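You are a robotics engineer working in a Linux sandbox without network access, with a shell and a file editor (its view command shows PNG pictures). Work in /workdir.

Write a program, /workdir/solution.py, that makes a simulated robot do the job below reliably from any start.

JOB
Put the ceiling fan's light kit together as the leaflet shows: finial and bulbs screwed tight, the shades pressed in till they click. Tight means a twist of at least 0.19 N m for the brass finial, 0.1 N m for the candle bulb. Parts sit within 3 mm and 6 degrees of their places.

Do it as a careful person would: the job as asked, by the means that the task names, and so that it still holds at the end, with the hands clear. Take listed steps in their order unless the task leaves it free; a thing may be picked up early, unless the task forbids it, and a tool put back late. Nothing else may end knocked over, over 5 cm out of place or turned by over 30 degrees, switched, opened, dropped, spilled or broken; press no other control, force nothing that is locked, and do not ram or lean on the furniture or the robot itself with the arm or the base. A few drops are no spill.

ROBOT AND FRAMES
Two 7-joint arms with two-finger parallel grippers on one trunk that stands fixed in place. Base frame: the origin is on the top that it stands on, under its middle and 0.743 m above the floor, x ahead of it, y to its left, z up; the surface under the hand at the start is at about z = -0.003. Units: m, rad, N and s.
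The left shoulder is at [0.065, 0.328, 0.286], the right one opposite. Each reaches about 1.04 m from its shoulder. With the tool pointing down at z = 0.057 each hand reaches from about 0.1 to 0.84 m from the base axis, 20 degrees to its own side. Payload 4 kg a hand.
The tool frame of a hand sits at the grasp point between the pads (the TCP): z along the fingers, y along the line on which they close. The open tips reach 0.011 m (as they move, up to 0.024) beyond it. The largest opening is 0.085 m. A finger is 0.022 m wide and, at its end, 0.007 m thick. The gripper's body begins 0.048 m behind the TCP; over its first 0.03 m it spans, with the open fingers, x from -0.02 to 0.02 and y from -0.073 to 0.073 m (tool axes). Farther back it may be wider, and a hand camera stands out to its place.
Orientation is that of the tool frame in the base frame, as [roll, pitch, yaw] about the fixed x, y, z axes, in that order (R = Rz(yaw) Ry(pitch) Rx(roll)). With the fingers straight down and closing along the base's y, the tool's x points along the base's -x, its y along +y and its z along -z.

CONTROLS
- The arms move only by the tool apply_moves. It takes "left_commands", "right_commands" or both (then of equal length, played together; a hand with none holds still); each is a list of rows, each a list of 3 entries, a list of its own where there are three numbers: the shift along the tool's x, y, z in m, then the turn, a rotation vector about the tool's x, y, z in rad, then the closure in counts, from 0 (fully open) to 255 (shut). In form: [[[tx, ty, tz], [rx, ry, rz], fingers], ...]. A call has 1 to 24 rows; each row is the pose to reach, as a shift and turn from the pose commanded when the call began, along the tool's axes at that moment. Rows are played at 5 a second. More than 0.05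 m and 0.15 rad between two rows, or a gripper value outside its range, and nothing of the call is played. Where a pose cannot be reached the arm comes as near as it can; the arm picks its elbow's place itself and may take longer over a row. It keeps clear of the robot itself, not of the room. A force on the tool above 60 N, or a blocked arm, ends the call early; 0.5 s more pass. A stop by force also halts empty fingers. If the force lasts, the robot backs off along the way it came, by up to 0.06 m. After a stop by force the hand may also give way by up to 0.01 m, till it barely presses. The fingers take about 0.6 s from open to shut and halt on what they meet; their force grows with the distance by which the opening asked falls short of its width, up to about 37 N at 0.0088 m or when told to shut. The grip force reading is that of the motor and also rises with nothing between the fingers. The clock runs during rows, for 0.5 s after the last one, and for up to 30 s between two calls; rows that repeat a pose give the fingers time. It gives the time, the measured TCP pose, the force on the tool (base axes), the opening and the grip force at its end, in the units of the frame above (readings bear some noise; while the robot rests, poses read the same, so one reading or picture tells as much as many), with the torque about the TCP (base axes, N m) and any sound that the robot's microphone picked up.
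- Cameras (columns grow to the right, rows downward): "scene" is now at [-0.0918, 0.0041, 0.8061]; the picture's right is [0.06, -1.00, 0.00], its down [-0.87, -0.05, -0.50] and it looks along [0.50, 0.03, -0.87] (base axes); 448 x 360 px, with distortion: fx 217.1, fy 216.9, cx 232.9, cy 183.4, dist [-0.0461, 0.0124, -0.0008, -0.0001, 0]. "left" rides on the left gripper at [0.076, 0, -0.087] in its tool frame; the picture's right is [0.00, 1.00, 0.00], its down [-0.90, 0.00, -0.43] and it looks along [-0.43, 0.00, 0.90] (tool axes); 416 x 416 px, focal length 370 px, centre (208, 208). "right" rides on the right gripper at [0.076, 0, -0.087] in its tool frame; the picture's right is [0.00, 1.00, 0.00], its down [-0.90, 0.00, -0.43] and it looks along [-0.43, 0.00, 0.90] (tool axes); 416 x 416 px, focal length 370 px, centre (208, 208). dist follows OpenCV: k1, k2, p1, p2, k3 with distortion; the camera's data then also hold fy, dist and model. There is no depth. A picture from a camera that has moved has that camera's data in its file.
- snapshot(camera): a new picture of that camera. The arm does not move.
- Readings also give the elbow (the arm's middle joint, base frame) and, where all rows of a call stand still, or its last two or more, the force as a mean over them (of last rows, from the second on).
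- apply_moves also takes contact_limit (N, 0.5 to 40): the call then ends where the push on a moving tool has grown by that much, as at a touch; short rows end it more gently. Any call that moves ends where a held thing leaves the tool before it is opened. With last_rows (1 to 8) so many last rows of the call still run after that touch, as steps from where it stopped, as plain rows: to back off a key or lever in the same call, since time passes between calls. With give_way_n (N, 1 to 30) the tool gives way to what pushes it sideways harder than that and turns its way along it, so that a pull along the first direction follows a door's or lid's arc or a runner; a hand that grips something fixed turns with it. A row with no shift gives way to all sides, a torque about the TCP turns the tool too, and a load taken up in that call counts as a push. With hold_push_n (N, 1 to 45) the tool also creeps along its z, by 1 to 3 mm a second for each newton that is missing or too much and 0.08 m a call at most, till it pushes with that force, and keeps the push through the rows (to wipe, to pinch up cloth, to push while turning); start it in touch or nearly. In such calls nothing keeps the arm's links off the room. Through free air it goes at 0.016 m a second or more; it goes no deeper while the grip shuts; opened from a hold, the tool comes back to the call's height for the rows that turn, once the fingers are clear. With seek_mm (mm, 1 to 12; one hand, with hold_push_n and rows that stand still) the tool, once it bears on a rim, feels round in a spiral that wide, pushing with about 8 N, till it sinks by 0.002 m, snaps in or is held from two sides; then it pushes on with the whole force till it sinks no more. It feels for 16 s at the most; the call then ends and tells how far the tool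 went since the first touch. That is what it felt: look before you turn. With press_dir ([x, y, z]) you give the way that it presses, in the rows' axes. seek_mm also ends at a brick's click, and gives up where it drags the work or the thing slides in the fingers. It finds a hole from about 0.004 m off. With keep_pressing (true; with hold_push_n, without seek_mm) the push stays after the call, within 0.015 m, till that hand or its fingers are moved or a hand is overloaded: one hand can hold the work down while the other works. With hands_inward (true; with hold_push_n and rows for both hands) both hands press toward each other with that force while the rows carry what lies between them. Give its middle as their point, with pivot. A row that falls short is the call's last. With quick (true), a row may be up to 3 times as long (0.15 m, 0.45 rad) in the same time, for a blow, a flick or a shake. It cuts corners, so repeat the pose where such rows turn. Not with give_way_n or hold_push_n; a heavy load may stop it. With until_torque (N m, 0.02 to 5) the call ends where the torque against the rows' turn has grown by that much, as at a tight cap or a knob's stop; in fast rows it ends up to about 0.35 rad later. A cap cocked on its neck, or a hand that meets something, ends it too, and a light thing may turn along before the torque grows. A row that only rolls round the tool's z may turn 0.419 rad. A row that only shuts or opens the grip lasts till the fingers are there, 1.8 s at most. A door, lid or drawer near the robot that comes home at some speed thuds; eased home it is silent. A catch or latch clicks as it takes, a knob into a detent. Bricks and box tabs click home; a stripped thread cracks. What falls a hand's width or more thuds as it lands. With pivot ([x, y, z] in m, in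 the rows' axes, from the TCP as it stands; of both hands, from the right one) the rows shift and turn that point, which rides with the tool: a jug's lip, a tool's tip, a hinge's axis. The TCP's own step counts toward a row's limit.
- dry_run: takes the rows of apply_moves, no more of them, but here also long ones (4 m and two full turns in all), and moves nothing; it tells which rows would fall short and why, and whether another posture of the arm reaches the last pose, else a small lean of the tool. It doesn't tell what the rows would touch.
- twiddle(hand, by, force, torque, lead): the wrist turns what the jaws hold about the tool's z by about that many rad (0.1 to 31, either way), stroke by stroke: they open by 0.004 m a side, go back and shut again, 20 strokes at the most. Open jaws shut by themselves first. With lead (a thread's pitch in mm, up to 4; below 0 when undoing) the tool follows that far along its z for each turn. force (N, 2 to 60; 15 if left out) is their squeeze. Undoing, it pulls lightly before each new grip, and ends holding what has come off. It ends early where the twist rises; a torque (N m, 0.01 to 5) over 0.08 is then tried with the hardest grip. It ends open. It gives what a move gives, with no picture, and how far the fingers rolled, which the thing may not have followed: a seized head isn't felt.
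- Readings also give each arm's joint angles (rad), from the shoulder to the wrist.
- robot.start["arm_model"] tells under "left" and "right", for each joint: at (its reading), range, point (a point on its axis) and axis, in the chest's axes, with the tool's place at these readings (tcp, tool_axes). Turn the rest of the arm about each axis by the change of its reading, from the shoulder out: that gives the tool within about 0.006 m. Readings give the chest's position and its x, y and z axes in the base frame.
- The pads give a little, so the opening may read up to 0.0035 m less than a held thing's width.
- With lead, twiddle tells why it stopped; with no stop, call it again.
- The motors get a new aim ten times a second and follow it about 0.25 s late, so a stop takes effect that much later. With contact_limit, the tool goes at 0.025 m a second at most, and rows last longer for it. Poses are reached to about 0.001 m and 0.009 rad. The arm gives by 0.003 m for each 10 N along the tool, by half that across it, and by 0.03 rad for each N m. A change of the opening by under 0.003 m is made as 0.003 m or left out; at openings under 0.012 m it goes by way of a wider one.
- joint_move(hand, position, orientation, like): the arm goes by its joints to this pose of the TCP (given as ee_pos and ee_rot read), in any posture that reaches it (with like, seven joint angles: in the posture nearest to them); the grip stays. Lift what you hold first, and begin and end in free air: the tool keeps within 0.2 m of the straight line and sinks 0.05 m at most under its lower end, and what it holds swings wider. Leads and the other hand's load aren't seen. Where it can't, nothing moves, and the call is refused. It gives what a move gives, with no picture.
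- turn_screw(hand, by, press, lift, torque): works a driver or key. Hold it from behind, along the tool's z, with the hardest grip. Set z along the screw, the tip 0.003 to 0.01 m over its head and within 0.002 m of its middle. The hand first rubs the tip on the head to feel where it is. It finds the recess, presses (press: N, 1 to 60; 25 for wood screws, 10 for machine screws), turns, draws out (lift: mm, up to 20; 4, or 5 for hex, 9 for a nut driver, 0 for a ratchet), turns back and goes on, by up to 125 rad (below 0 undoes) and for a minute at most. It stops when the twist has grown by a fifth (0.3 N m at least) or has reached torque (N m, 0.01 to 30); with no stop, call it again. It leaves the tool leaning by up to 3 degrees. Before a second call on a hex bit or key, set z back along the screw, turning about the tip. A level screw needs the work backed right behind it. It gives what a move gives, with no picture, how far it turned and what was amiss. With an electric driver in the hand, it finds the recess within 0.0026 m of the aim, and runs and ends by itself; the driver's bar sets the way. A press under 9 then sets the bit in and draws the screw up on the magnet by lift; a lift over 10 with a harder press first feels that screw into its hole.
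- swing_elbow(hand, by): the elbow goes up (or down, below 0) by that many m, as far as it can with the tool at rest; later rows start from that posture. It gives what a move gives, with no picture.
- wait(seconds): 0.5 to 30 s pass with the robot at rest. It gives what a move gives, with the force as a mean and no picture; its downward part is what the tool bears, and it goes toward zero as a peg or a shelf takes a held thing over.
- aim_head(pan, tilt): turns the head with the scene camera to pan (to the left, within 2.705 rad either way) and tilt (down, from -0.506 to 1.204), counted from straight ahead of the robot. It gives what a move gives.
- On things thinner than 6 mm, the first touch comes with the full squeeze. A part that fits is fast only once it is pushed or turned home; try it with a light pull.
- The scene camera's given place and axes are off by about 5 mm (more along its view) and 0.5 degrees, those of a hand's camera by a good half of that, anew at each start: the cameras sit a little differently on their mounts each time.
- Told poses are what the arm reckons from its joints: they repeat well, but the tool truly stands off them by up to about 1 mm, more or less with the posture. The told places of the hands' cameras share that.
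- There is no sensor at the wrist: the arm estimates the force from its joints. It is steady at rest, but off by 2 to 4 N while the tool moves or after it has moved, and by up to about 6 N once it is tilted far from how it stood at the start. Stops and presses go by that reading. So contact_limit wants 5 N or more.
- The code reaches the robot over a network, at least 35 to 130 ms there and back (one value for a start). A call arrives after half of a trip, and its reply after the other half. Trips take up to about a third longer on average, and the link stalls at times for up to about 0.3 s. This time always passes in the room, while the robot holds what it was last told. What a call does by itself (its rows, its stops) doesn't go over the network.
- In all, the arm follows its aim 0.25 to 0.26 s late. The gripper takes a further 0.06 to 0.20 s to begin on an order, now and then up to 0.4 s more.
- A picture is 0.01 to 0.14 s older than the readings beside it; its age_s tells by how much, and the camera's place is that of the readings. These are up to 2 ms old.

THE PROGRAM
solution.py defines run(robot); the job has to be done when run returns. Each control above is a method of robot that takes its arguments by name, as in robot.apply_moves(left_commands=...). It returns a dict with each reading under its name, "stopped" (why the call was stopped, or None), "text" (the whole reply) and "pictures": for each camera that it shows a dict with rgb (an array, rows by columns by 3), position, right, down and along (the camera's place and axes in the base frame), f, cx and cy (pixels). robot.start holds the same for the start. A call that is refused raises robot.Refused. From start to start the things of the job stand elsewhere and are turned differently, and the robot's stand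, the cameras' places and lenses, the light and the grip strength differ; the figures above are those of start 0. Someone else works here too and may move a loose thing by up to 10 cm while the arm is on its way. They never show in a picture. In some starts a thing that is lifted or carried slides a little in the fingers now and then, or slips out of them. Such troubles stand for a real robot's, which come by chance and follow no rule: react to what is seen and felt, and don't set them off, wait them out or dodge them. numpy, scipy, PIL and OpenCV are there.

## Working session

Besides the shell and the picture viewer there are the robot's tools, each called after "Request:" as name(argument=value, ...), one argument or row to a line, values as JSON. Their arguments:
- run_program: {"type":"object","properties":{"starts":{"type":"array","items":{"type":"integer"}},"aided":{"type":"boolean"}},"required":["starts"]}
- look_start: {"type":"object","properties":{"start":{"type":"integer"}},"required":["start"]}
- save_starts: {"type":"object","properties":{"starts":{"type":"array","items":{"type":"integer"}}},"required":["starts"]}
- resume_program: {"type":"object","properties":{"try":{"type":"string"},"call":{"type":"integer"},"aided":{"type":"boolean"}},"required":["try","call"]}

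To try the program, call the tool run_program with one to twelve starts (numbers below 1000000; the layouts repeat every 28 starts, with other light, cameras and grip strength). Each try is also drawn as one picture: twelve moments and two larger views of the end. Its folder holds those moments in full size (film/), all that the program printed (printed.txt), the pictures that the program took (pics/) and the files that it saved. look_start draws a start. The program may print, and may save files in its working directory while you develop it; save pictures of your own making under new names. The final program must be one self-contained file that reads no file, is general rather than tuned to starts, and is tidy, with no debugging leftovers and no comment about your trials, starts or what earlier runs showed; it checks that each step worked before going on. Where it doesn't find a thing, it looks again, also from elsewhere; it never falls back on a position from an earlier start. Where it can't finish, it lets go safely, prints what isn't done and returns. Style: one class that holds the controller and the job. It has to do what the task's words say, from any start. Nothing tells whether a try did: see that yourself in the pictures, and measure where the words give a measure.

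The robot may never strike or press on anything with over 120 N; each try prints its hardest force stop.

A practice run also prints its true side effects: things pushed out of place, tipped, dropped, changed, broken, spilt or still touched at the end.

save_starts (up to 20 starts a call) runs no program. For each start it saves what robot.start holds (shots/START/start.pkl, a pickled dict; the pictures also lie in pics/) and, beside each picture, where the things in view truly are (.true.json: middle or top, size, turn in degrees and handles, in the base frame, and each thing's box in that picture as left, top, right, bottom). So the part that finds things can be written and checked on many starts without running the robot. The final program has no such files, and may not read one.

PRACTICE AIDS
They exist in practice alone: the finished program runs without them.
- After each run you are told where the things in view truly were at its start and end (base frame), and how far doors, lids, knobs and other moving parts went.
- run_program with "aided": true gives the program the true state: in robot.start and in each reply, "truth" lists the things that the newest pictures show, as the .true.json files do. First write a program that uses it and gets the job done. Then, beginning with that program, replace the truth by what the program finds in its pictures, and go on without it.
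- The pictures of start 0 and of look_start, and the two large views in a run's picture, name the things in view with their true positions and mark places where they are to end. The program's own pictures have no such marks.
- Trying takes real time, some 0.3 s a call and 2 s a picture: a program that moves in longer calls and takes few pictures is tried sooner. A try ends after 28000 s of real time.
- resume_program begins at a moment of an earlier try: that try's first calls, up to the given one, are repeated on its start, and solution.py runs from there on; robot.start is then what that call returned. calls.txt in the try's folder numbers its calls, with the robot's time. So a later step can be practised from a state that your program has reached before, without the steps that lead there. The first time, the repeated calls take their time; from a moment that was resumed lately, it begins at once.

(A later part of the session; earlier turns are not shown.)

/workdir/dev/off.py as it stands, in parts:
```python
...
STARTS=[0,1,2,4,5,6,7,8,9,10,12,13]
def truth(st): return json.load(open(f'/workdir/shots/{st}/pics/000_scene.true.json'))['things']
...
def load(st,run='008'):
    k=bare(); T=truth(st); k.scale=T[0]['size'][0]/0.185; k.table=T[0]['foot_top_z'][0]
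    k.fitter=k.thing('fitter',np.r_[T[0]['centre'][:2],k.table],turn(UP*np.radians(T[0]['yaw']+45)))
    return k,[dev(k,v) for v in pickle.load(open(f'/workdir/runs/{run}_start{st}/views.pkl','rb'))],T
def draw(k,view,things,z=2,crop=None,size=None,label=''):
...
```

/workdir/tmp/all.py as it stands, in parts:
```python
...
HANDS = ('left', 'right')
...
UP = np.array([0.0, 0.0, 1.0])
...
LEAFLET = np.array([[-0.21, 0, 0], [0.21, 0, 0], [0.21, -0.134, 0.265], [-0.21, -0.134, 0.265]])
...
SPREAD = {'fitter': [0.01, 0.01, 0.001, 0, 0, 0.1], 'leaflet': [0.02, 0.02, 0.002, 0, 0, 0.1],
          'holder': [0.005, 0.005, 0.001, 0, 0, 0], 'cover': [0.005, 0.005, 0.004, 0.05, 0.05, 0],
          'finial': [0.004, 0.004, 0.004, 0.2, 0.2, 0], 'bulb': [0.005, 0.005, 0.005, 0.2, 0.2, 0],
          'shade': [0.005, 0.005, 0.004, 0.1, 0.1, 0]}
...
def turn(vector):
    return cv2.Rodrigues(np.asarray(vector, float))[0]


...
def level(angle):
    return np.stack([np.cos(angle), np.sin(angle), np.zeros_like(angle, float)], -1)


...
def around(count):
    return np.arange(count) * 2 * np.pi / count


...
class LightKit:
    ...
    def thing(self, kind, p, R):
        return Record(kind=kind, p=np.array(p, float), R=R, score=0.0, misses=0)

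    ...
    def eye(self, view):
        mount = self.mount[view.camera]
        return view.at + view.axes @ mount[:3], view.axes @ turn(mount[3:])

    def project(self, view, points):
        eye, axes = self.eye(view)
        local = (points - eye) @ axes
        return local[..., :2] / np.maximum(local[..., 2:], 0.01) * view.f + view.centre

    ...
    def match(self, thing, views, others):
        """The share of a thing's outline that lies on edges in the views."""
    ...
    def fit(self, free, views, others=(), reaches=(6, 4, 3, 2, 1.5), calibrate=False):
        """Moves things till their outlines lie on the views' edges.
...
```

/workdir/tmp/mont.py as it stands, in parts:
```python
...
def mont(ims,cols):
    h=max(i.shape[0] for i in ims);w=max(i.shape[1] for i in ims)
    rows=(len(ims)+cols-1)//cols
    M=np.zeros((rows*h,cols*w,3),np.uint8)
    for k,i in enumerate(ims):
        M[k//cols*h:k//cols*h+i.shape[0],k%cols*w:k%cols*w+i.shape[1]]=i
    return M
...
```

View /workdir/start0/pics/000_scene.png

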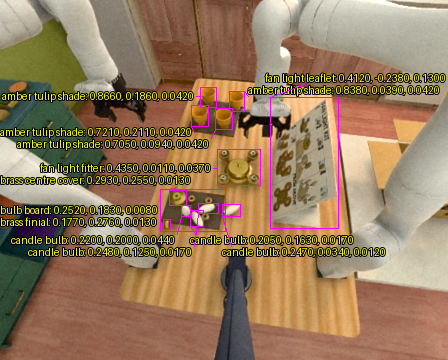

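```bash
cd /workdir && cat tmp/t1.py tmp/t3.py tmp/bytag.py tmp/mont.py; python3 -c "
import pickle
s=pickle.load(open('shots/0/start.pkl','rb'))
import numpy as np
np.set_printoptions(precision=4,suppress=True,linewidth=170)
print(s.keys())
for h in s['arm_model']:
    for k,v in s['arm_model'][h].items(): print(h,k,np.array(v).tolist())
"; python3 -c "
import json
for t in json.load(open('/workdir/shots/0/pics/000_scene.true.json'))['things']: print(t)
"
```

```text
exec(open('/workdir/dev/off.py').read())
ims=[]; out={}
for st in STARTS:
    k,V,T=load(st); s=k.scale; p=k.fitter.p.copy(); W=[v for v in V if v.tag.startswith(('fit','mid'))]
    t=time.time(); k.fit([(k.fitter,FLAT)],W,reaches=(10,8,6,5,4,3,2,2,1.5),calibrate=True)
    print(st,np.round((k.fitter.p-p)*1e3,1),'s %.3f %.3f'%(k.scale,s),np.round(k.mount['left']*1e3,1),np.round(k.mount['right']*1e3,1),['%.2f'%k.match(k.fitter,[v],[]) for v in W],'%.1fs'%(time.time()-t))
    out[st]=(k.mount,k.scale,k.fitter.p,k.fitter.R)
    if st in(0,10): ims+=[draw(k,v,[k.fitter],3,(k.middle(k.fitter),0.15),750) for v in (W[1],W[-2])]
cv2.imwrite('/workdir/tmp/v.png',mont(ims,2)); pickle.dump(out,open('/workdir/tmp/cal.pkl','wb'))
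exec(open('/workdir/dev/off.py').read())
C=pickle.load(open('/workdir/tmp/cal.pkl','rb'))
def one(st):
    k,V,T=load(st); k.mount,k.scale,k.fitter.p,k.fitter.R=C[st]; known=[k.fitter]; out=f'{st}'
    for kind,tags,c,span in [('cover',['board'],[0.2,0.17],0.24),('bulb',['board'],[0.2,0.17],0.24),('holder',['board'],[0.2,0.17],0.24),('finial',['board'],[0.2,0.17],0.24),('shade',['shades','shade'],[0.8,0.17],0.3),('leaflet',[''],[0.5,-0.15],0.3),('fitter',['mid'],[0.48,0.1],0.2)]:
        t=time.time(); W=[v for v in V if v.tag in tags]; F=k.find(kind,W,c,span,known if kind!='fitter' else []); 
        err=lambda f:min([np.linalg.norm(k.middle(f)-u['centre']) for u in T if u['name'].endswith(kind)]+[0.999])*1e3
        out+=f' | {kind[:3]} {time.time()-t:.0f}s '+' '.join('%d'%(f.score*100)+('/%.0f'%err(f) if kind!='holder' else '') for f in F[:6])
        if kind!='fitter': known+=F[:{'cover':1,'finial':1,'leaflet':1}.get(kind,4)]
    print(out,flush=True)
    return [draw(k,v,known,1,label=str(st)) for v in V if v.tag=='board'][0],draw(k,V[0],known,1,label=str(st)),known
from multiprocessing import Pool
R=Pool(2).map(one,STARTS)
cv2.imwrite('/workdir/tmp/v.png',mont([r[0] for r in R],4)); cv2.imwrite('/workdir/tmp/v2.png',mont([r[1] for r in R],4)); pickle.dump({s:r[2] for s,r in zip(STARTS,R)},open('/workdir/tmp/known.pkl','wb'))
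import sys,pickle,cv2,glob
sys.path.insert(0,'/workdir/tmp')
from mont import mont
cam,tag,cols,sc=sys.argv[2],sys.argv[3],int(sys.argv[4]),float(sys.argv[5])
ims=[]
for d in sorted(glob.glob(f'/workdir/runs/{sys.argv[1]}_start*'),key=lambda d:int(d.split('start')[-1])):
    for v in pickle.load(open(d+'/views.pkl','rb')):
        if v['cam']==cam and v['tag']==tag:
            i=cv2.resize(v['rgb'][...,::-1],None,fx=sc,fy=sc,interpolation=cv2.INTER_CUBIC)
            cv2.putText(i,d.split('start')[-1],(2,14),0,0.5,(255,0,0),2); ims.append(i)
cv2.imwrite(sys.argv[6] if len(sys.argv)>6 else '/workdir/tmp/v.png',mont(ims,cols))
import cv2,sys,numpy as np
def mont(ims,cols):
    h=max(i.shape[0] for i in ims);w=max(i.shape[1] for i in ims)
    rows=(len(ims)+cols-1)//cols
    M=np.zeros((rows*h,cols*w,3),np.uint8)
    for k,i in enumerate(ims):
        M[k//cols*h:k//cols*h+i.shape[0],k%cols*w:k%cols*w+i.shape[1]]=i
    return M
if __name__=='__main__':
    out,cols,sc=sys.argv[1],int(sys.argv[2]),float(sys.argv[3])
    ims=[]
    for f in sys.argv[4:]:
        i=cv2.imread(f); i=cv2.resize(i,None,fx=sc,fy=sc,interpolation=cv2.INTER_CUBIC)
        cv2.putText(i,f.replace('/pics','')[-28:],(2,12),0,0.45,(0,255,255),1); ims.append(i)
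    cv2.imwrite(out,mont(ims,cols))
dict_keys(['stopped', 'text', 't', 'left_ee_pos', 'left_ee_rot', 'left_ft_force', 'left_moment', 'left_gripper_width', 'left_grasp_force', 'left_joint angles', 'left_elbow', 'right_ee_pos', 'right_ee_rot', 'right_ft_force', 'right_moment', 'right_gripper_width', 'right_grasp_force', 'right_joint angles', 'right_elbow', 'chest position', 'chest axes', 'head pan, tilt', 'pictures', 'arm_model'])
left at [1.91585, -0.58783, 1.37514, 1.71828, 0.57631, 1.55456, 2.55324]
left range [[-3.05433, 3.05433], [-2.19911, 2.19911], [-3.05433, 3.05433], [0.03491, 2.53073], [-3.05433, 3.05433], [-2.04204, 2.04204], [-3.05433, 3.05433]]
left point [[0.06, 0.33, -0.1283], [0.0651, 0.3282, 0.0], [0.1105, 0.4358, 0.1751], [0.147, 0.5411, 0.3536], [0.3174, 0.4209, 0.3539], [0.4054, 0.3619, 0.3522], [0.4055, 0.3618, 0.1848]]
left axis [[0.0, 0.0, -1.0], [0.9411, -0.3382, 0.0], [0.1876, 0.5218, 0.8322], [0.4591, 0.7024, -0.5439], [0.8314, -0.5555, -0.0156], [0.5556, 0.8315, 0.0012], [0.0012, 0.0006, -1.0]]
left slides [False, False, False, False, False, False, False]
left tcp [0.4057, 0.3619, 0.0427]
left tool_axes [[-1.0, 0.0007, -0.0012], [0.0007, 1.0, 0.0006], [0.0012, 0.0006, -1.0]]
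right at [0.56095, 0.26564, -0.20019, 1.53973, 0.05376, 1.34076, 2.37504]
right range [[-3.05433, 3.05433], [-2.19911, 2.19911], [-3.05433, 3.05433], [0.03491, 2.53073], [-3.05433, 3.05433], [-2.04204, 2.04204], [-3.05433, 3.05433]]
right point [[0.06, -0.33, -0.1283], [0.0629, -0.3346, 0.0], [0.113, -0.3106, 0.203], [0.1554, -0.2765, 0.4064], [0.2973, -0.1311, 0.3593], [0.3715, -0.0594, 0.3353], [0.3715, -0.0592, 0.1678]]
right axis [[0.0, 0.0, 1.0], [-0.532, 0.8468, 0.0], [-0.2223, -0.1397, -0.9649], [-0.6839, 0.7278, 0.0522], [-0.7015, -0.6755, 0.2272], [-0.6936, 0.7203, 0.0], [-0.0006, -0.0005, 1.0]]
right slides [False, False, False, False, False, False, False]
right tcp [0.3715, -0.0591, 0.0258]
right tool_axes [[-1.0, 0.0, -0.0006], [0.0, 1.0, 0.0005], [0.0006, 0.0005, -1.0]]
{'name': 'fan light fitter', 'centre': [0.435, 0.011, 0.037], 'size': [0.174, 0.174, 0.079], 'yaw': 92.0, 'tilt': 0, 'foot_top_z': [-0.003, 0.076], 'box': [217, 149, 260, 185]}
{'name': 'brass centre cover', 'centre': [0.293, 0.255, 0.013], 'size': [0.068, 0.066, 0.021], 'yaw': 175.0, 'tilt': 0, 'foot_top_z': [0.003, 0.024], 'box': [169, 190, 186, 205]}
{'name': 'brass finial', 'centre': [0.177, 0.276, 0.013], 'size': [0.024, 0.024, 0.033], 'yaw': -175.0, 'tilt': 75, 'foot_top_z': [-0.003, 0.03], 'box': [163, 219, 170, 229]}
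{'name': 'candle bulb', 'centre': [0.205, 0.163, 0.017], 'size': [0.03, 0.03, 0.081], 'yaw': 116.0, 'tilt': 87, 'foot_top_z': [-0.002, 0.037], 'box': [190, 210, 203, 226]}
{'name': 'candle bulb', 'centre': [0.247, 0.034, 0.012], 'size': [0.03, 0.03, 0.081], 'yaw': -147.0, 'tilt': 87, 'foot_top_z': [-0.008, 0.032], 'box': [222, 204, 240, 216]}
{'name': 'candle bulb', 'centre': [0.22, 0.2, 0.044], 'size': [0.03, 0.03, 0.081], 'yaw': 175.0, 'tilt': 0, 'foot_top_z': [0.004, 0.085], 'box': [181, 205, 190, 216]}
{'name': 'candle bulb', 'centre': [0.248, 0.125, 0.017], 'size': [0.03, 0.03, 0.081], 'yaw': -142.0, 'tilt': 87, 'foot_top_z': [-0.002, 0.037], 'box': [198, 203, 218, 213]}
{'name': 'amber tulip shade', 'centre': [0.866, 0.186, 0.042], 'size': [0.081, 0.081, 0.079], 'yaw': 103.0, 'tilt': 0, 'foot_top_z': [0.003, 0.082], 'box': [200, 87, 216, 107]}
{'name': 'amber tulip shade', 'centre': [0.721, 0.211, 0.042], 'size': [0.081, 0.081, 0.079], 'yaw': 172.0, 'tilt': 0, 'foot_top_z': [0.003, 0.082], 'box': [191, 105, 208, 126]}
{'name': 'amber tulip shade', 'centre': [0.838, 0.039, 0.042], 'size': [0.081, 0.081, 0.079], 'yaw': 129.0, 'tilt': 0, 'foot_top_z': [0.003, 0.082], 'box': [229, 91, 244, 111]}
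{'name': 'amber tulip shade', 'centre': [0.705, 0.094, 0.042], 'size': [0.081, 0.081, 0.079], 'yaw': 172.0, 'tilt': 0, 'foot_top_z': [0.003, 0.082], 'box': [215, 108, 232, 129]}
{'name': 'fan light leaflet', 'centre': [0.412, -0.238, 0.13], 'size': [0.42, 0.193, 0.265], 'yaw': 175.0, 'tilt': 0, 'foot_top_z': [-0.003, 0.263], 'box': [270, 97, 338, 228]}
{'name': 'bulb board', 'centre': [0.252, 0.183, 0.008], 'size': [0.151, 0.235, 0.021], 'yaw': 175.0, 'tilt': 0, 'foot_top_z': [-0.003, 0.018], 'box': [160, 189, 225, 231]}
```

```bash
cd /workdir && python3 tmp/bytag.py 008 left board 4 1 tmp/v.png; cat dev/e16.py; cat dev/e9.py | head -80
```

```text
def lean(tilt,az,side=1):
    z=-UP*np.cos(tilt)+flat(az)*np.sin(tilt)
    return frame(z,side*flat(az)*np.cos(tilt)+side*UP*np.sin(tilt))
def run(robot):
    b=Base(robot); h='right'
    for g in ('left','right'):
        p,R=b.pose(g); b.move(g,[p[0],p[1],0.40])
    b.jump('left',np.array([0.45,0.5,0.3]),frame(-UP,flat(0)))
    def pick(p,R,w):
        b.jump(h,p+[0,0,0.2],R); b.move(h,p+[0,0,0.06],R,w+0.014); b.move(h,p+[0,0,0.005],R); b.move(h,p,R)
        b.move(h,width=0,hold=2); b.move(h,p+[0,0,0.16],R)
    def truth(n):
        b.snap('scene'); return [(t['centre'],t['tilt'],t['yaw']) for t in b.truth if (n in t['name'] and t['centre'][0]>0.33)]
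    def place(k):
        c,_,y=truth('fitter')[0]; return np.r_[c[:2],0]+(0.0927*flat(np.radians(y+45+90*k)) if k>=0 else 0)
    def seeks(n,k,g,z0,R):
        b.move(h,place(k)+g+UP*0.22,R)
        for dx,dy in [(2.5,0),(0,-2.5),(-2,2)]:
            o=place(k)+g+[dx*1e-3,dy*1e-3,0]
            b.move(h,o+UP*(z0+0.004),R); b.move(h,o+UP*z0,R); b.snap(h)
            r=b.move(h,o+UP*(z0-0.012),R,step=0.003,contact_limit=5); z=r[h+'_ee_pos'][2]; t=r['t']
            r=b.call('apply_moves',right_commands=[[[0,0,0],[0,0,0],255]]*4,hold_push_n=8,seek_mm=5,press_dir=(R.T@-UP).tolist())
            print(n,dx,dy,'%.1fs'%(r['t']-t),z,np.round((b.pose(h)[0]-o)*1e3,1),r[h+'_ft_force'],[l[:150] for l in r['text'].split('\n') if not l.startswith(('left','right','chest','head','t:'))],truth(n),truth('fitter'))
            if dx!=-2: b.move(h,np.r_[b.pose(h)[0][:2],z0+0.008],R,step=0.01)
    R=frame(-UP,flat(0.9))
    pick(np.array([0.282,0.291,0.041]),R,0.034); seeks('cover',-1,0*UP,0.122,R); b.move(h,width=0.05,hold=2); b.move(h,b.pose(h)[0]+0.12*UP,R)
    R=lean(np.radians(45),0.9); g=-0.016*R[:,2]; g0=g*[1,1,0]
    pick(np.array([0.281,0.226,0.055])+g,R,0.032); seeks('candle',2,g0,0.130-0.013+g[2],R); b.move(h,width=0.045,hold=2); b.move(h,b.pose(h)[0]+0.12*UP,R)
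    pick(np.array([0.199,0.291,0.019])+g,R,0.026); seeks('finial',-1,g0,0.118-0.017+g[2],R); b.move(h,width=0.04,hold=2); b.move(h,b.pose(h)[0]+0.12*UP,R)
    b.save()
def run(robot):
    b=Base(robot); h='left'
    def truth(n):
        b.snap('right'); return [(t['centre'],t['yaw'],t['tilt']) for t in b.truth if (any(m in t['name'] for m in n) and t['centre'][0]>0.33) or 'fitter' in t['name']]
    def stroke(p,a,dz,w,pre=0,post=1,step=0.4,**kw):
        p0,R0=b.pose(h); c=b.counts(w); b.closure[h]=c
        n=int(np.ceil(abs(a)/step)); rows=[]
        for k in [0]*pre+list(range(1,n+1))+[n]*post:
            d=R0.T@(p-UP*dz*k/n-p0)
            rows.append([d.tolist(),[0,0,a*k/n],c])
        return b.call('apply_moves',left_commands=rows,**kw)
    def rep(k,r,n): print(k,'t',r['t'],r['left_ee_pos'],r['left_ee_rot'][2],r['left_ft_force'],r['left_moment'][2],'R',r['right_moment'][2],(r['stopped'] or '')[:60],r.get('sound'),truth([n]))
    b.call('wait',seconds=0.5)
    p=np.array([0.499,0.1345,0.113])
    stroke(p,-3,0,0.045)
    b.move(h,p,frame(-UP,b.pose(h)[1][:,0])); b.move(h,width=0,hold=2); rep(0,b.now,'candle')
    for k in range(12):
        r=stroke(p,0.06,0,0,post=3); rep(k,r,'candle')
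        if r.get('sound'): break
    b.move(h,width=0.045,hold=2); rep(0,b.now,'candle')
    b.save()
```

View /workdir/tmp/v.png

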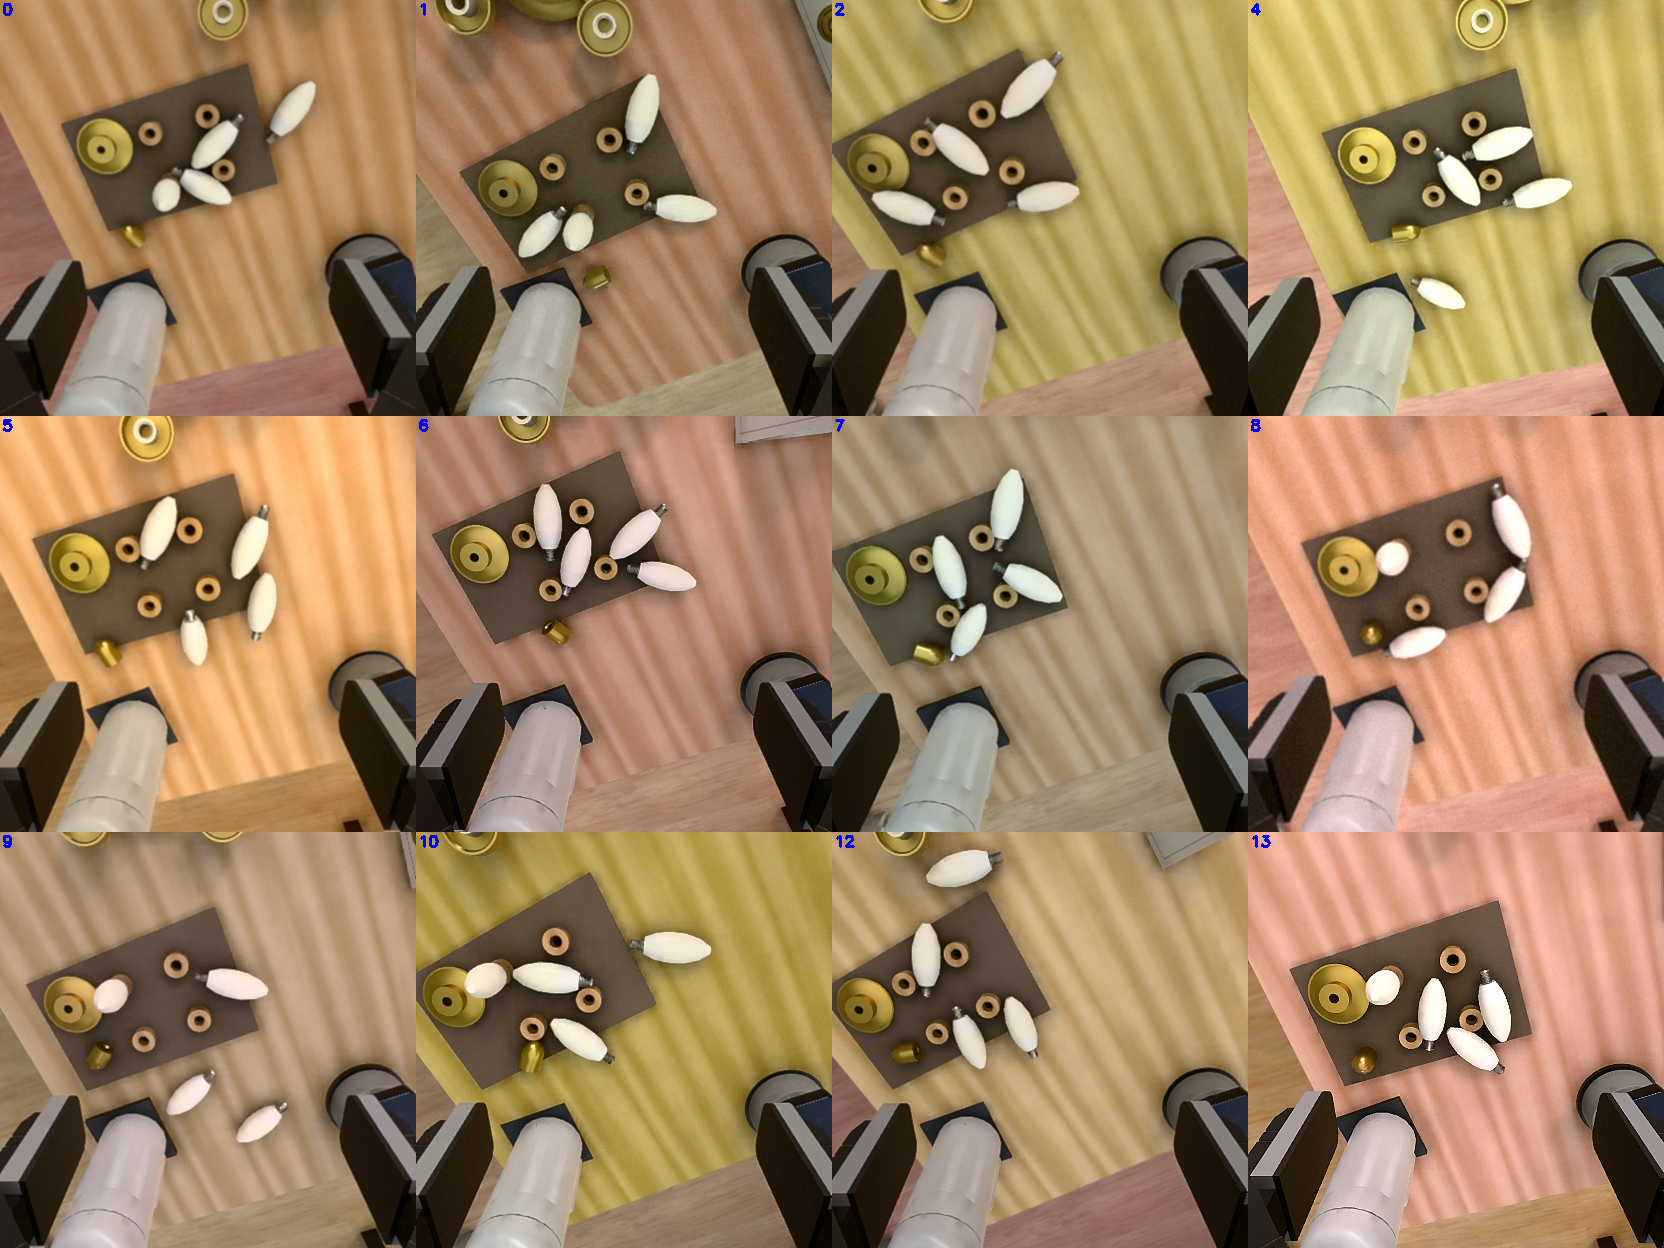

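```bash
cd /workdir && cat > tmp/t5.py <<'EOF'
exec(open('/workdir/dev/off.py').read())
C=pickle.load(open('/workdir/tmp/cal.pkl','rb'))
ims=[]
def poly(k,v,im,P,z,c=(0,0,255)):
    px=(k.project(v,np.array(P,float))+0.5)*z
    cv2.polylines(im,[np.round(px).astype(np.int32)],True,c,1)
def circ(c,r,z): return np.r_[c,z]+r*level(around(40))
for st,tag in [(4,'board'),(9,'board'),(4,''),(6,'')]:
    k,V,T=load(st); k.mount,k.scale,k.fitter.p,k.fitter.R=C[st]
    v=[v for v in V if v.tag==tag][0]; z=2
    im=cv2.resize(v.raw[...,::-1],None,fx=z,fy=z,interpolation=cv2.INTER_CUBIC)
    for y in (0.33,-0.33):
        poly(k,v,im,[[0.06+a*0.055,y+b*0.055,0.0] for a,b in [(-1,-1),(1,-1),(1,1),(-1,1)]],z)
        for h in (0.0,0.15): poly(k,v,im,circ([0.06,y],0.046,h),z,(0,255,0))
    poly(k,v,im,circ([0,0],0.07,0),z); poly(k,v,im,circ([0,0],0.06,0.02),z,(0,255,0))
    if not tag:
        for h in (0.02,0.3,0.5): poly(k,v,im,circ([0,0],0.03,h),z,(255,255,0))
    L=[t for t in T if 'leaflet' in t['name']][0]; R=turn(UP*np.radians(L['yaw']+180)); print(L)
    c=np.r_[L['centre'][:2],k.table]+R@[0,0.0965,0]
    if not tag: poly(k,v,im,LEAFLET@R.T+c,z,(255,0,0)); poly(k,v,im,np.array([[-.21,0,0],[.21,0,0],[.21,-.193,0],[-.21,-.193,0]])@R.T+c,z,(255,0,255))
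    ims.append(im)
cv2.imwrite('/workdir/tmp/v.png',mont(ims,2))
s=pickle.load(open('shots/0/start.pkl','rb'))
for h in HANDS:
    a={k:np.array(v) for k,v in s['arm_model'][h].items()}; R=np.eye(3); P=np.vstack([a['point'],a['tcp']]); p=P[0]
    for i in range(7):
        print(h,i,p,R@a['axis'][i]); R=R@turn(-a['at'][i]*a['axis'][i]); p=p+R@(P[i+1]-P[i])
    print(p,R@a['tool_axes'].T)
for st in STARTS:
    s=pickle.load(open(f'shots/{st}/start.pkl','rb')); print(st,s['chest position'],s['chest axes'][0],s['left_ee_pos'],s['right_ee_pos'],s['head pan, tilt'],[(t['centre'],t['yaw'],t['size']) for t in truth(st) if 'leafl' in t['name']])
EOF
python3 tmp/t5.py
```

```text
{'name': 'fan light leaflet', 'centre': [0.372, -0.243, 0.131], 'size': [0.42, 0.193, 0.265], 'yaw': 171.0, 'tilt': 0, 'foot_top_z': [-0.002, 0.263], 'box': [280, 127, 362, 264]}
{'name': 'fan light leaflet', 'centre': [0.464, -0.201, 0.123], 'size': [0.42, 0.193, 0.265], 'yaw': -179.0, 'tilt': 0, 'foot_top_z': [-0.01, 0.256], 'box': [275, 107, 334, 218]}
{'name': 'fan light leaflet', 'centre': [0.372, -0.243, 0.131], 'size': [0.42, 0.193, 0.265], 'yaw': 171.0, 'tilt': 0, 'foot_top_z': [-0.002, 0.263], 'box': [280, 127, 362, 264]}
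{'name': 'fan light leaflet', 'centre': [0.503, -0.171, 0.125], 'size': [0.42, 0.193, 0.265], 'yaw': 165.0, 'tilt': 0, 'foot_top_z': [-0.008, 0.258], 'box': [266, 135, 343, 242]}
left 0 [ 0.06    0.33   -0.1283] [ 0.  0. -1.]
left 1 [0.06   0.3354 0.    ] [-0.0001  1.      0.    ]
left 2 [0.06   0.3417 0.2104] [0.0001 0.0001 1.    ]
left 3 [0.06   0.3354 0.4207] [ 0.0001  1.     -0.0001]
left 4 [0.0599 0.329  0.6291] [0.     0.0001 1.    ]
left 5 [0.06   0.3289 0.7351] [ 0.      1.     -0.0001]
left 6 [0.0599 0.3287 0.9025] [-0.0001  0.      1.    ]
[0.0599 0.3287 1.0446] [[-1.     -0.     -0.0001]
 [ 0.     -1.      0.    ]
 [-0.0001  0.      1.    ]]
right 0 [ 0.06   -0.33   -0.1283] [0. 0. 1.]
right 1 [ 0.06   -0.3354  0.    ] [0. 1. 0.]
right 2 [ 0.06   -0.3418  0.2104] [-0. -0. -1.]
right 3 [ 0.06   -0.3353  0.4208] [-0.      1.0001 -0.    ]
right 4 [ 0.06   -0.329   0.6293] [ 0.0001 -0.     -1.    ]
right 5 [ 0.06   -0.3288  0.7352] [-0.0002  1.     -0.    ]
right 6 [ 0.06   -0.3287  0.9027] [-0.  0. -1.]
[ 0.0599 -0.3287  1.0447] [[-1.      0.0001  0.    ]
 [-0.0001 -1.     -0.    ]
 [ 0.     -0.      1.    ]]
0 [0.0001, 0.0, 0.2858] [1.0, -0.0002, 0.0] [0.4056, 0.3618, 0.3285] [0.3714, -0.0592, 0.3115] [0.059, 1.051] [([0.412, -0.238, 0.13], 175.0, [0.42, 0.193, 0.265])]
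1 [-0.0, 0.0001, 0.2859] [1.0, 0.0003, 0.0] [0.4699, 0.5478, 0.2625] [0.3761, 0.0051, 0.363] [0.223, 1.009] [([0.392, -0.174, 0.128], -170.0, [0.42, 0.193, 0.265])]
2 [0.0001, -0.0002, 0.2859] [1.0, 0.0004, 0.0] [0.2572, 0.7516, 0.2896] [0.3756, 0.0187, 0.3391] [0.316, 0.927] [([0.62, -0.144, 0.131], -179.0, [0.42, 0.193, 0.265])]
4 [-0.0, 0.0001, 0.2858] [1.0, 0.0, 0.0] [0.5517, 0.4187, 0.2895] [0.4573, -0.0522, 0.2764] [0.201, 1.004] [([0.372, -0.243, 0.131], 171.0, [0.42, 0.193, 0.265])]
5 [0.0, 0.0001, 0.2858] [1.0, 0.0002, 0.0] [0.4637, 0.422, 0.3272] [0.4542, -0.0661, 0.2694] [0.222, 0.949] [([0.407, -0.224, 0.132], -178.0, [0.42, 0.193, 0.265])]
6 [-0.0, -0.0001, 0.286] [1.0, 0.0, 0.0] [0.4435, 0.4227, 0.2996] [0.3763, -0.0043, 0.2513] [0.258, 0.942] [([0.503, -0.171, 0.125], 165.0, [0.42, 0.193, 0.265])]
7 [0.0001, 0.0001, 0.2856] [1.0, 0.0003, 0.0] [0.3895, 0.4358, 0.3215] [0.3758, 0.0041, 0.2499] [0.257, 0.937] [([0.555, -0.147, 0.124], -171.0, [0.42, 0.193, 0.265])]
8 [-0.0001, 0.0001, 0.2857] [1.0, -0.0004, 0.0] [0.3763, 0.2645, 0.3119] [0.4446, -0.1206, 0.2733] [0.319, 0.997] [([0.548, -0.252, 0.129], -174.0, [0.42, 0.193, 0.265])]
9 [0.0001, -0.0001, 0.2857] [1.0, 0.0, 0.0] [0.3986, 0.3706, 0.3483] [0.3759, 0.0184, 0.264] [0.183, 1.056] [([0.464, -0.201, 0.123], -179.0, [0.42, 0.193, 0.265])]
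10 [-0.0, 0.0, 0.2857] [1.0, 0.0002, 0.0] [0.4622, 0.5906, 0.2581] [0.3748, 0.0315, 0.3659] [0.396, 0.942] [([0.619, -0.128, 0.131], -178.0, [0.42, 0.193, 0.265])]
12 [-0.0, 0.0001, 0.2859] [1.0, 0.0, 0.0] [0.4258, 0.566, 0.3624] [0.3758, 0.0076, 0.3107] [0.351, 0.941] [([0.533, -0.08, 0.13], -169.0, [0.42, 0.193, 0.265])]
13 [-0.0001, -0.0, 0.2858] [1.0, -0.0002, 0.0] [0.4458, 0.3124, 0.3153] [0.3744, -0.0396, 0.2865] [0.236, 0.984] [([0.405, -0.236, 0.125], 170.0, [0.42, 0.193, 0.265])]
```

View /workdir/tmp/v.png

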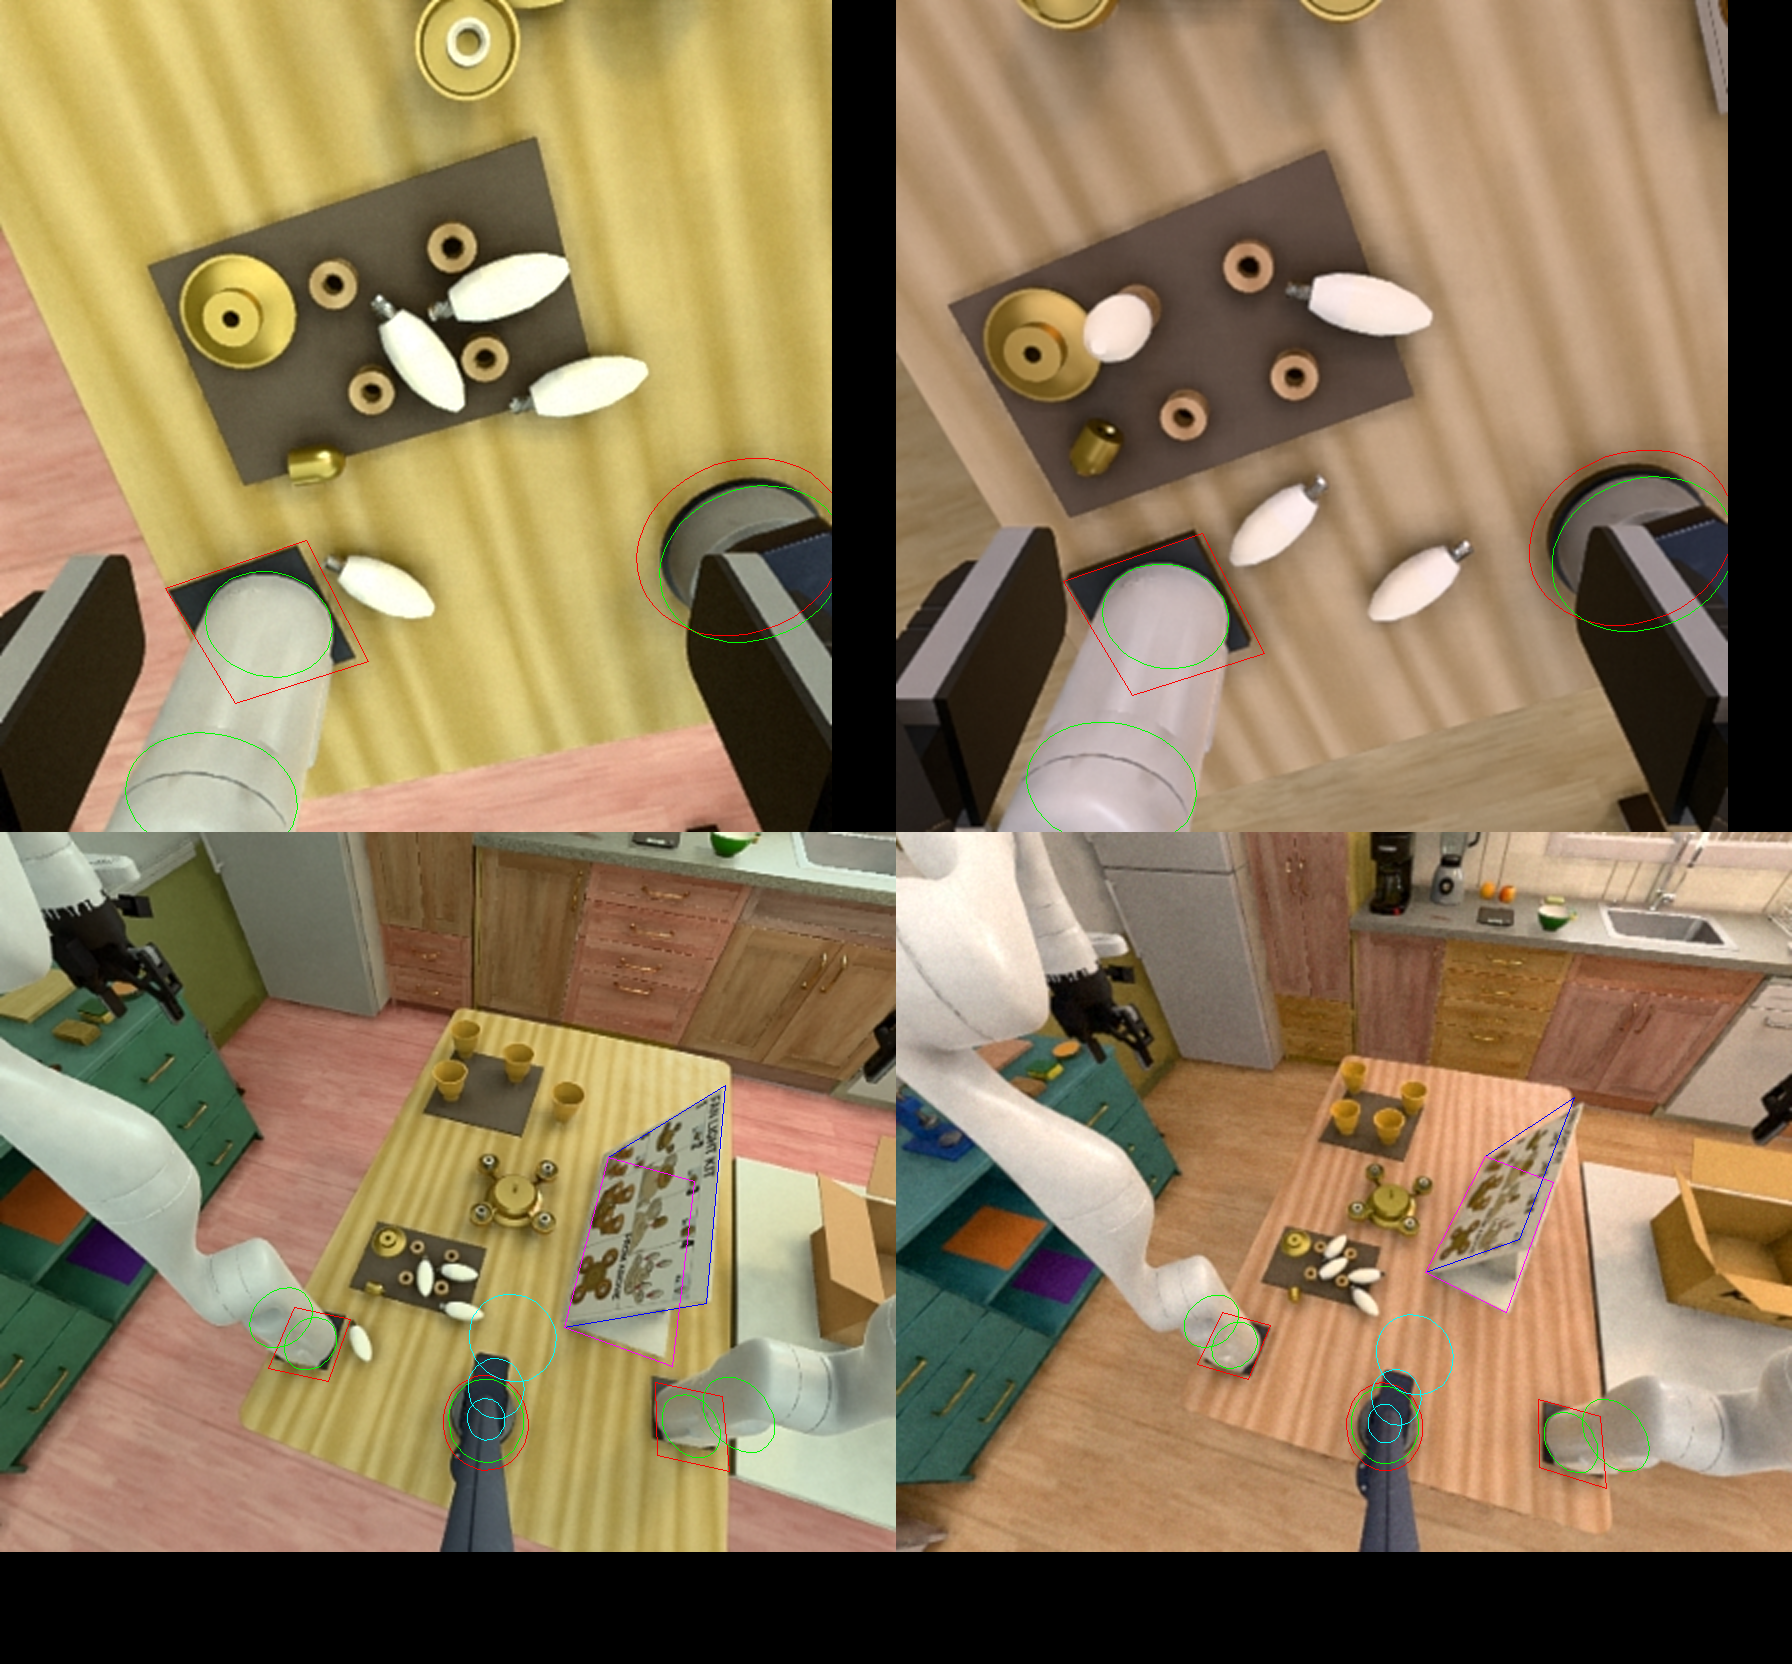

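```bash
cd /workdir && cat > tmp/t6.py <<'EOF'
exec(open('/workdir/dev/off.py').read())
C=pickle.load(open('/workdir/tmp/cal.pkl','rb'))
D=[]
for st in STARTS:
    k,V,T=load(st); k.mount,k.scale,k.fitter.p,k.fitter.R=C[st]
    L=[t for t in T if 'leaflet' in t['name']][0]; R=turn(UP*np.radians(L['yaw']+180))
    D.append((k,[v for v in V if v.tag in('','mid','board','shades') or v.tag.startswith('fit')],np.r_[L['centre'][:2],k.table]+R@[0,0.0965,0],R))
for back in (0.14,0.15,0.16,0.17):
  for top in (0.255,0.262,):
    LEAFLET[2:,1]=-back; LEAFLET[2:,2]=top; S=[];E=[]
    for k,V,c,R in D:
        t=k.thing('leaflet',c,R); k.fit([(t,SPREAD['leaflet'])],V); S.append(k.match(t,V[:1],[])); E.append(R.T@(t.p-c))
    print(back,top,np.mean(S),np.mean(E,0),np.std(E,0))
LEAFLET[2:,1]=-0.15
ims=[]
for k,V,c,R in D[:6]:
    t=k.thing('leaflet',c,R); k.fit([(t,SPREAD['leaflet'])],V)
    ims+=[draw(k,v,[t],1) for v in V if v.tag in('','mid')]
cv2.imwrite('/workdir/tmp/v.png',mont(ims,4))
EOF
python3 tmp/t6.py
```

```text
0.14 0.255 0.2628043720939137 [ 0.0001 -0.0015  0.0017] [0.003  0.001  0.0011]
0.14 0.262 0.29053566448277385 [-0.0003 -0.0016  0.0015] [0.0032 0.001  0.0012]
0.15 0.255 0.3168775517261379 [ 0.001  -0.0017  0.0018] [0.0036 0.0017 0.0013]
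0.15 0.262 0.2773225538422765 [ 0.0008 -0.0017  0.0017] [0.003  0.0015 0.0012]
0.16 0.255 0.2790074189025923 [ 0.0015 -0.0014  0.0019] [0.0042 0.0008 0.0013]
0.16 0.262 0.2818504003967937 [ 0.0013 -0.0014  0.0019] [0.0041 0.0008 0.0013]
0.17 0.255 0.23578669536709262 [ 0.0028 -0.0015  0.0017] [0.0043 0.0008 0.0012]
0.17 0.262 0.2512287619197446 [ 0.003  -0.0014  0.0018] [0.0043 0.0008 0.0013]
```

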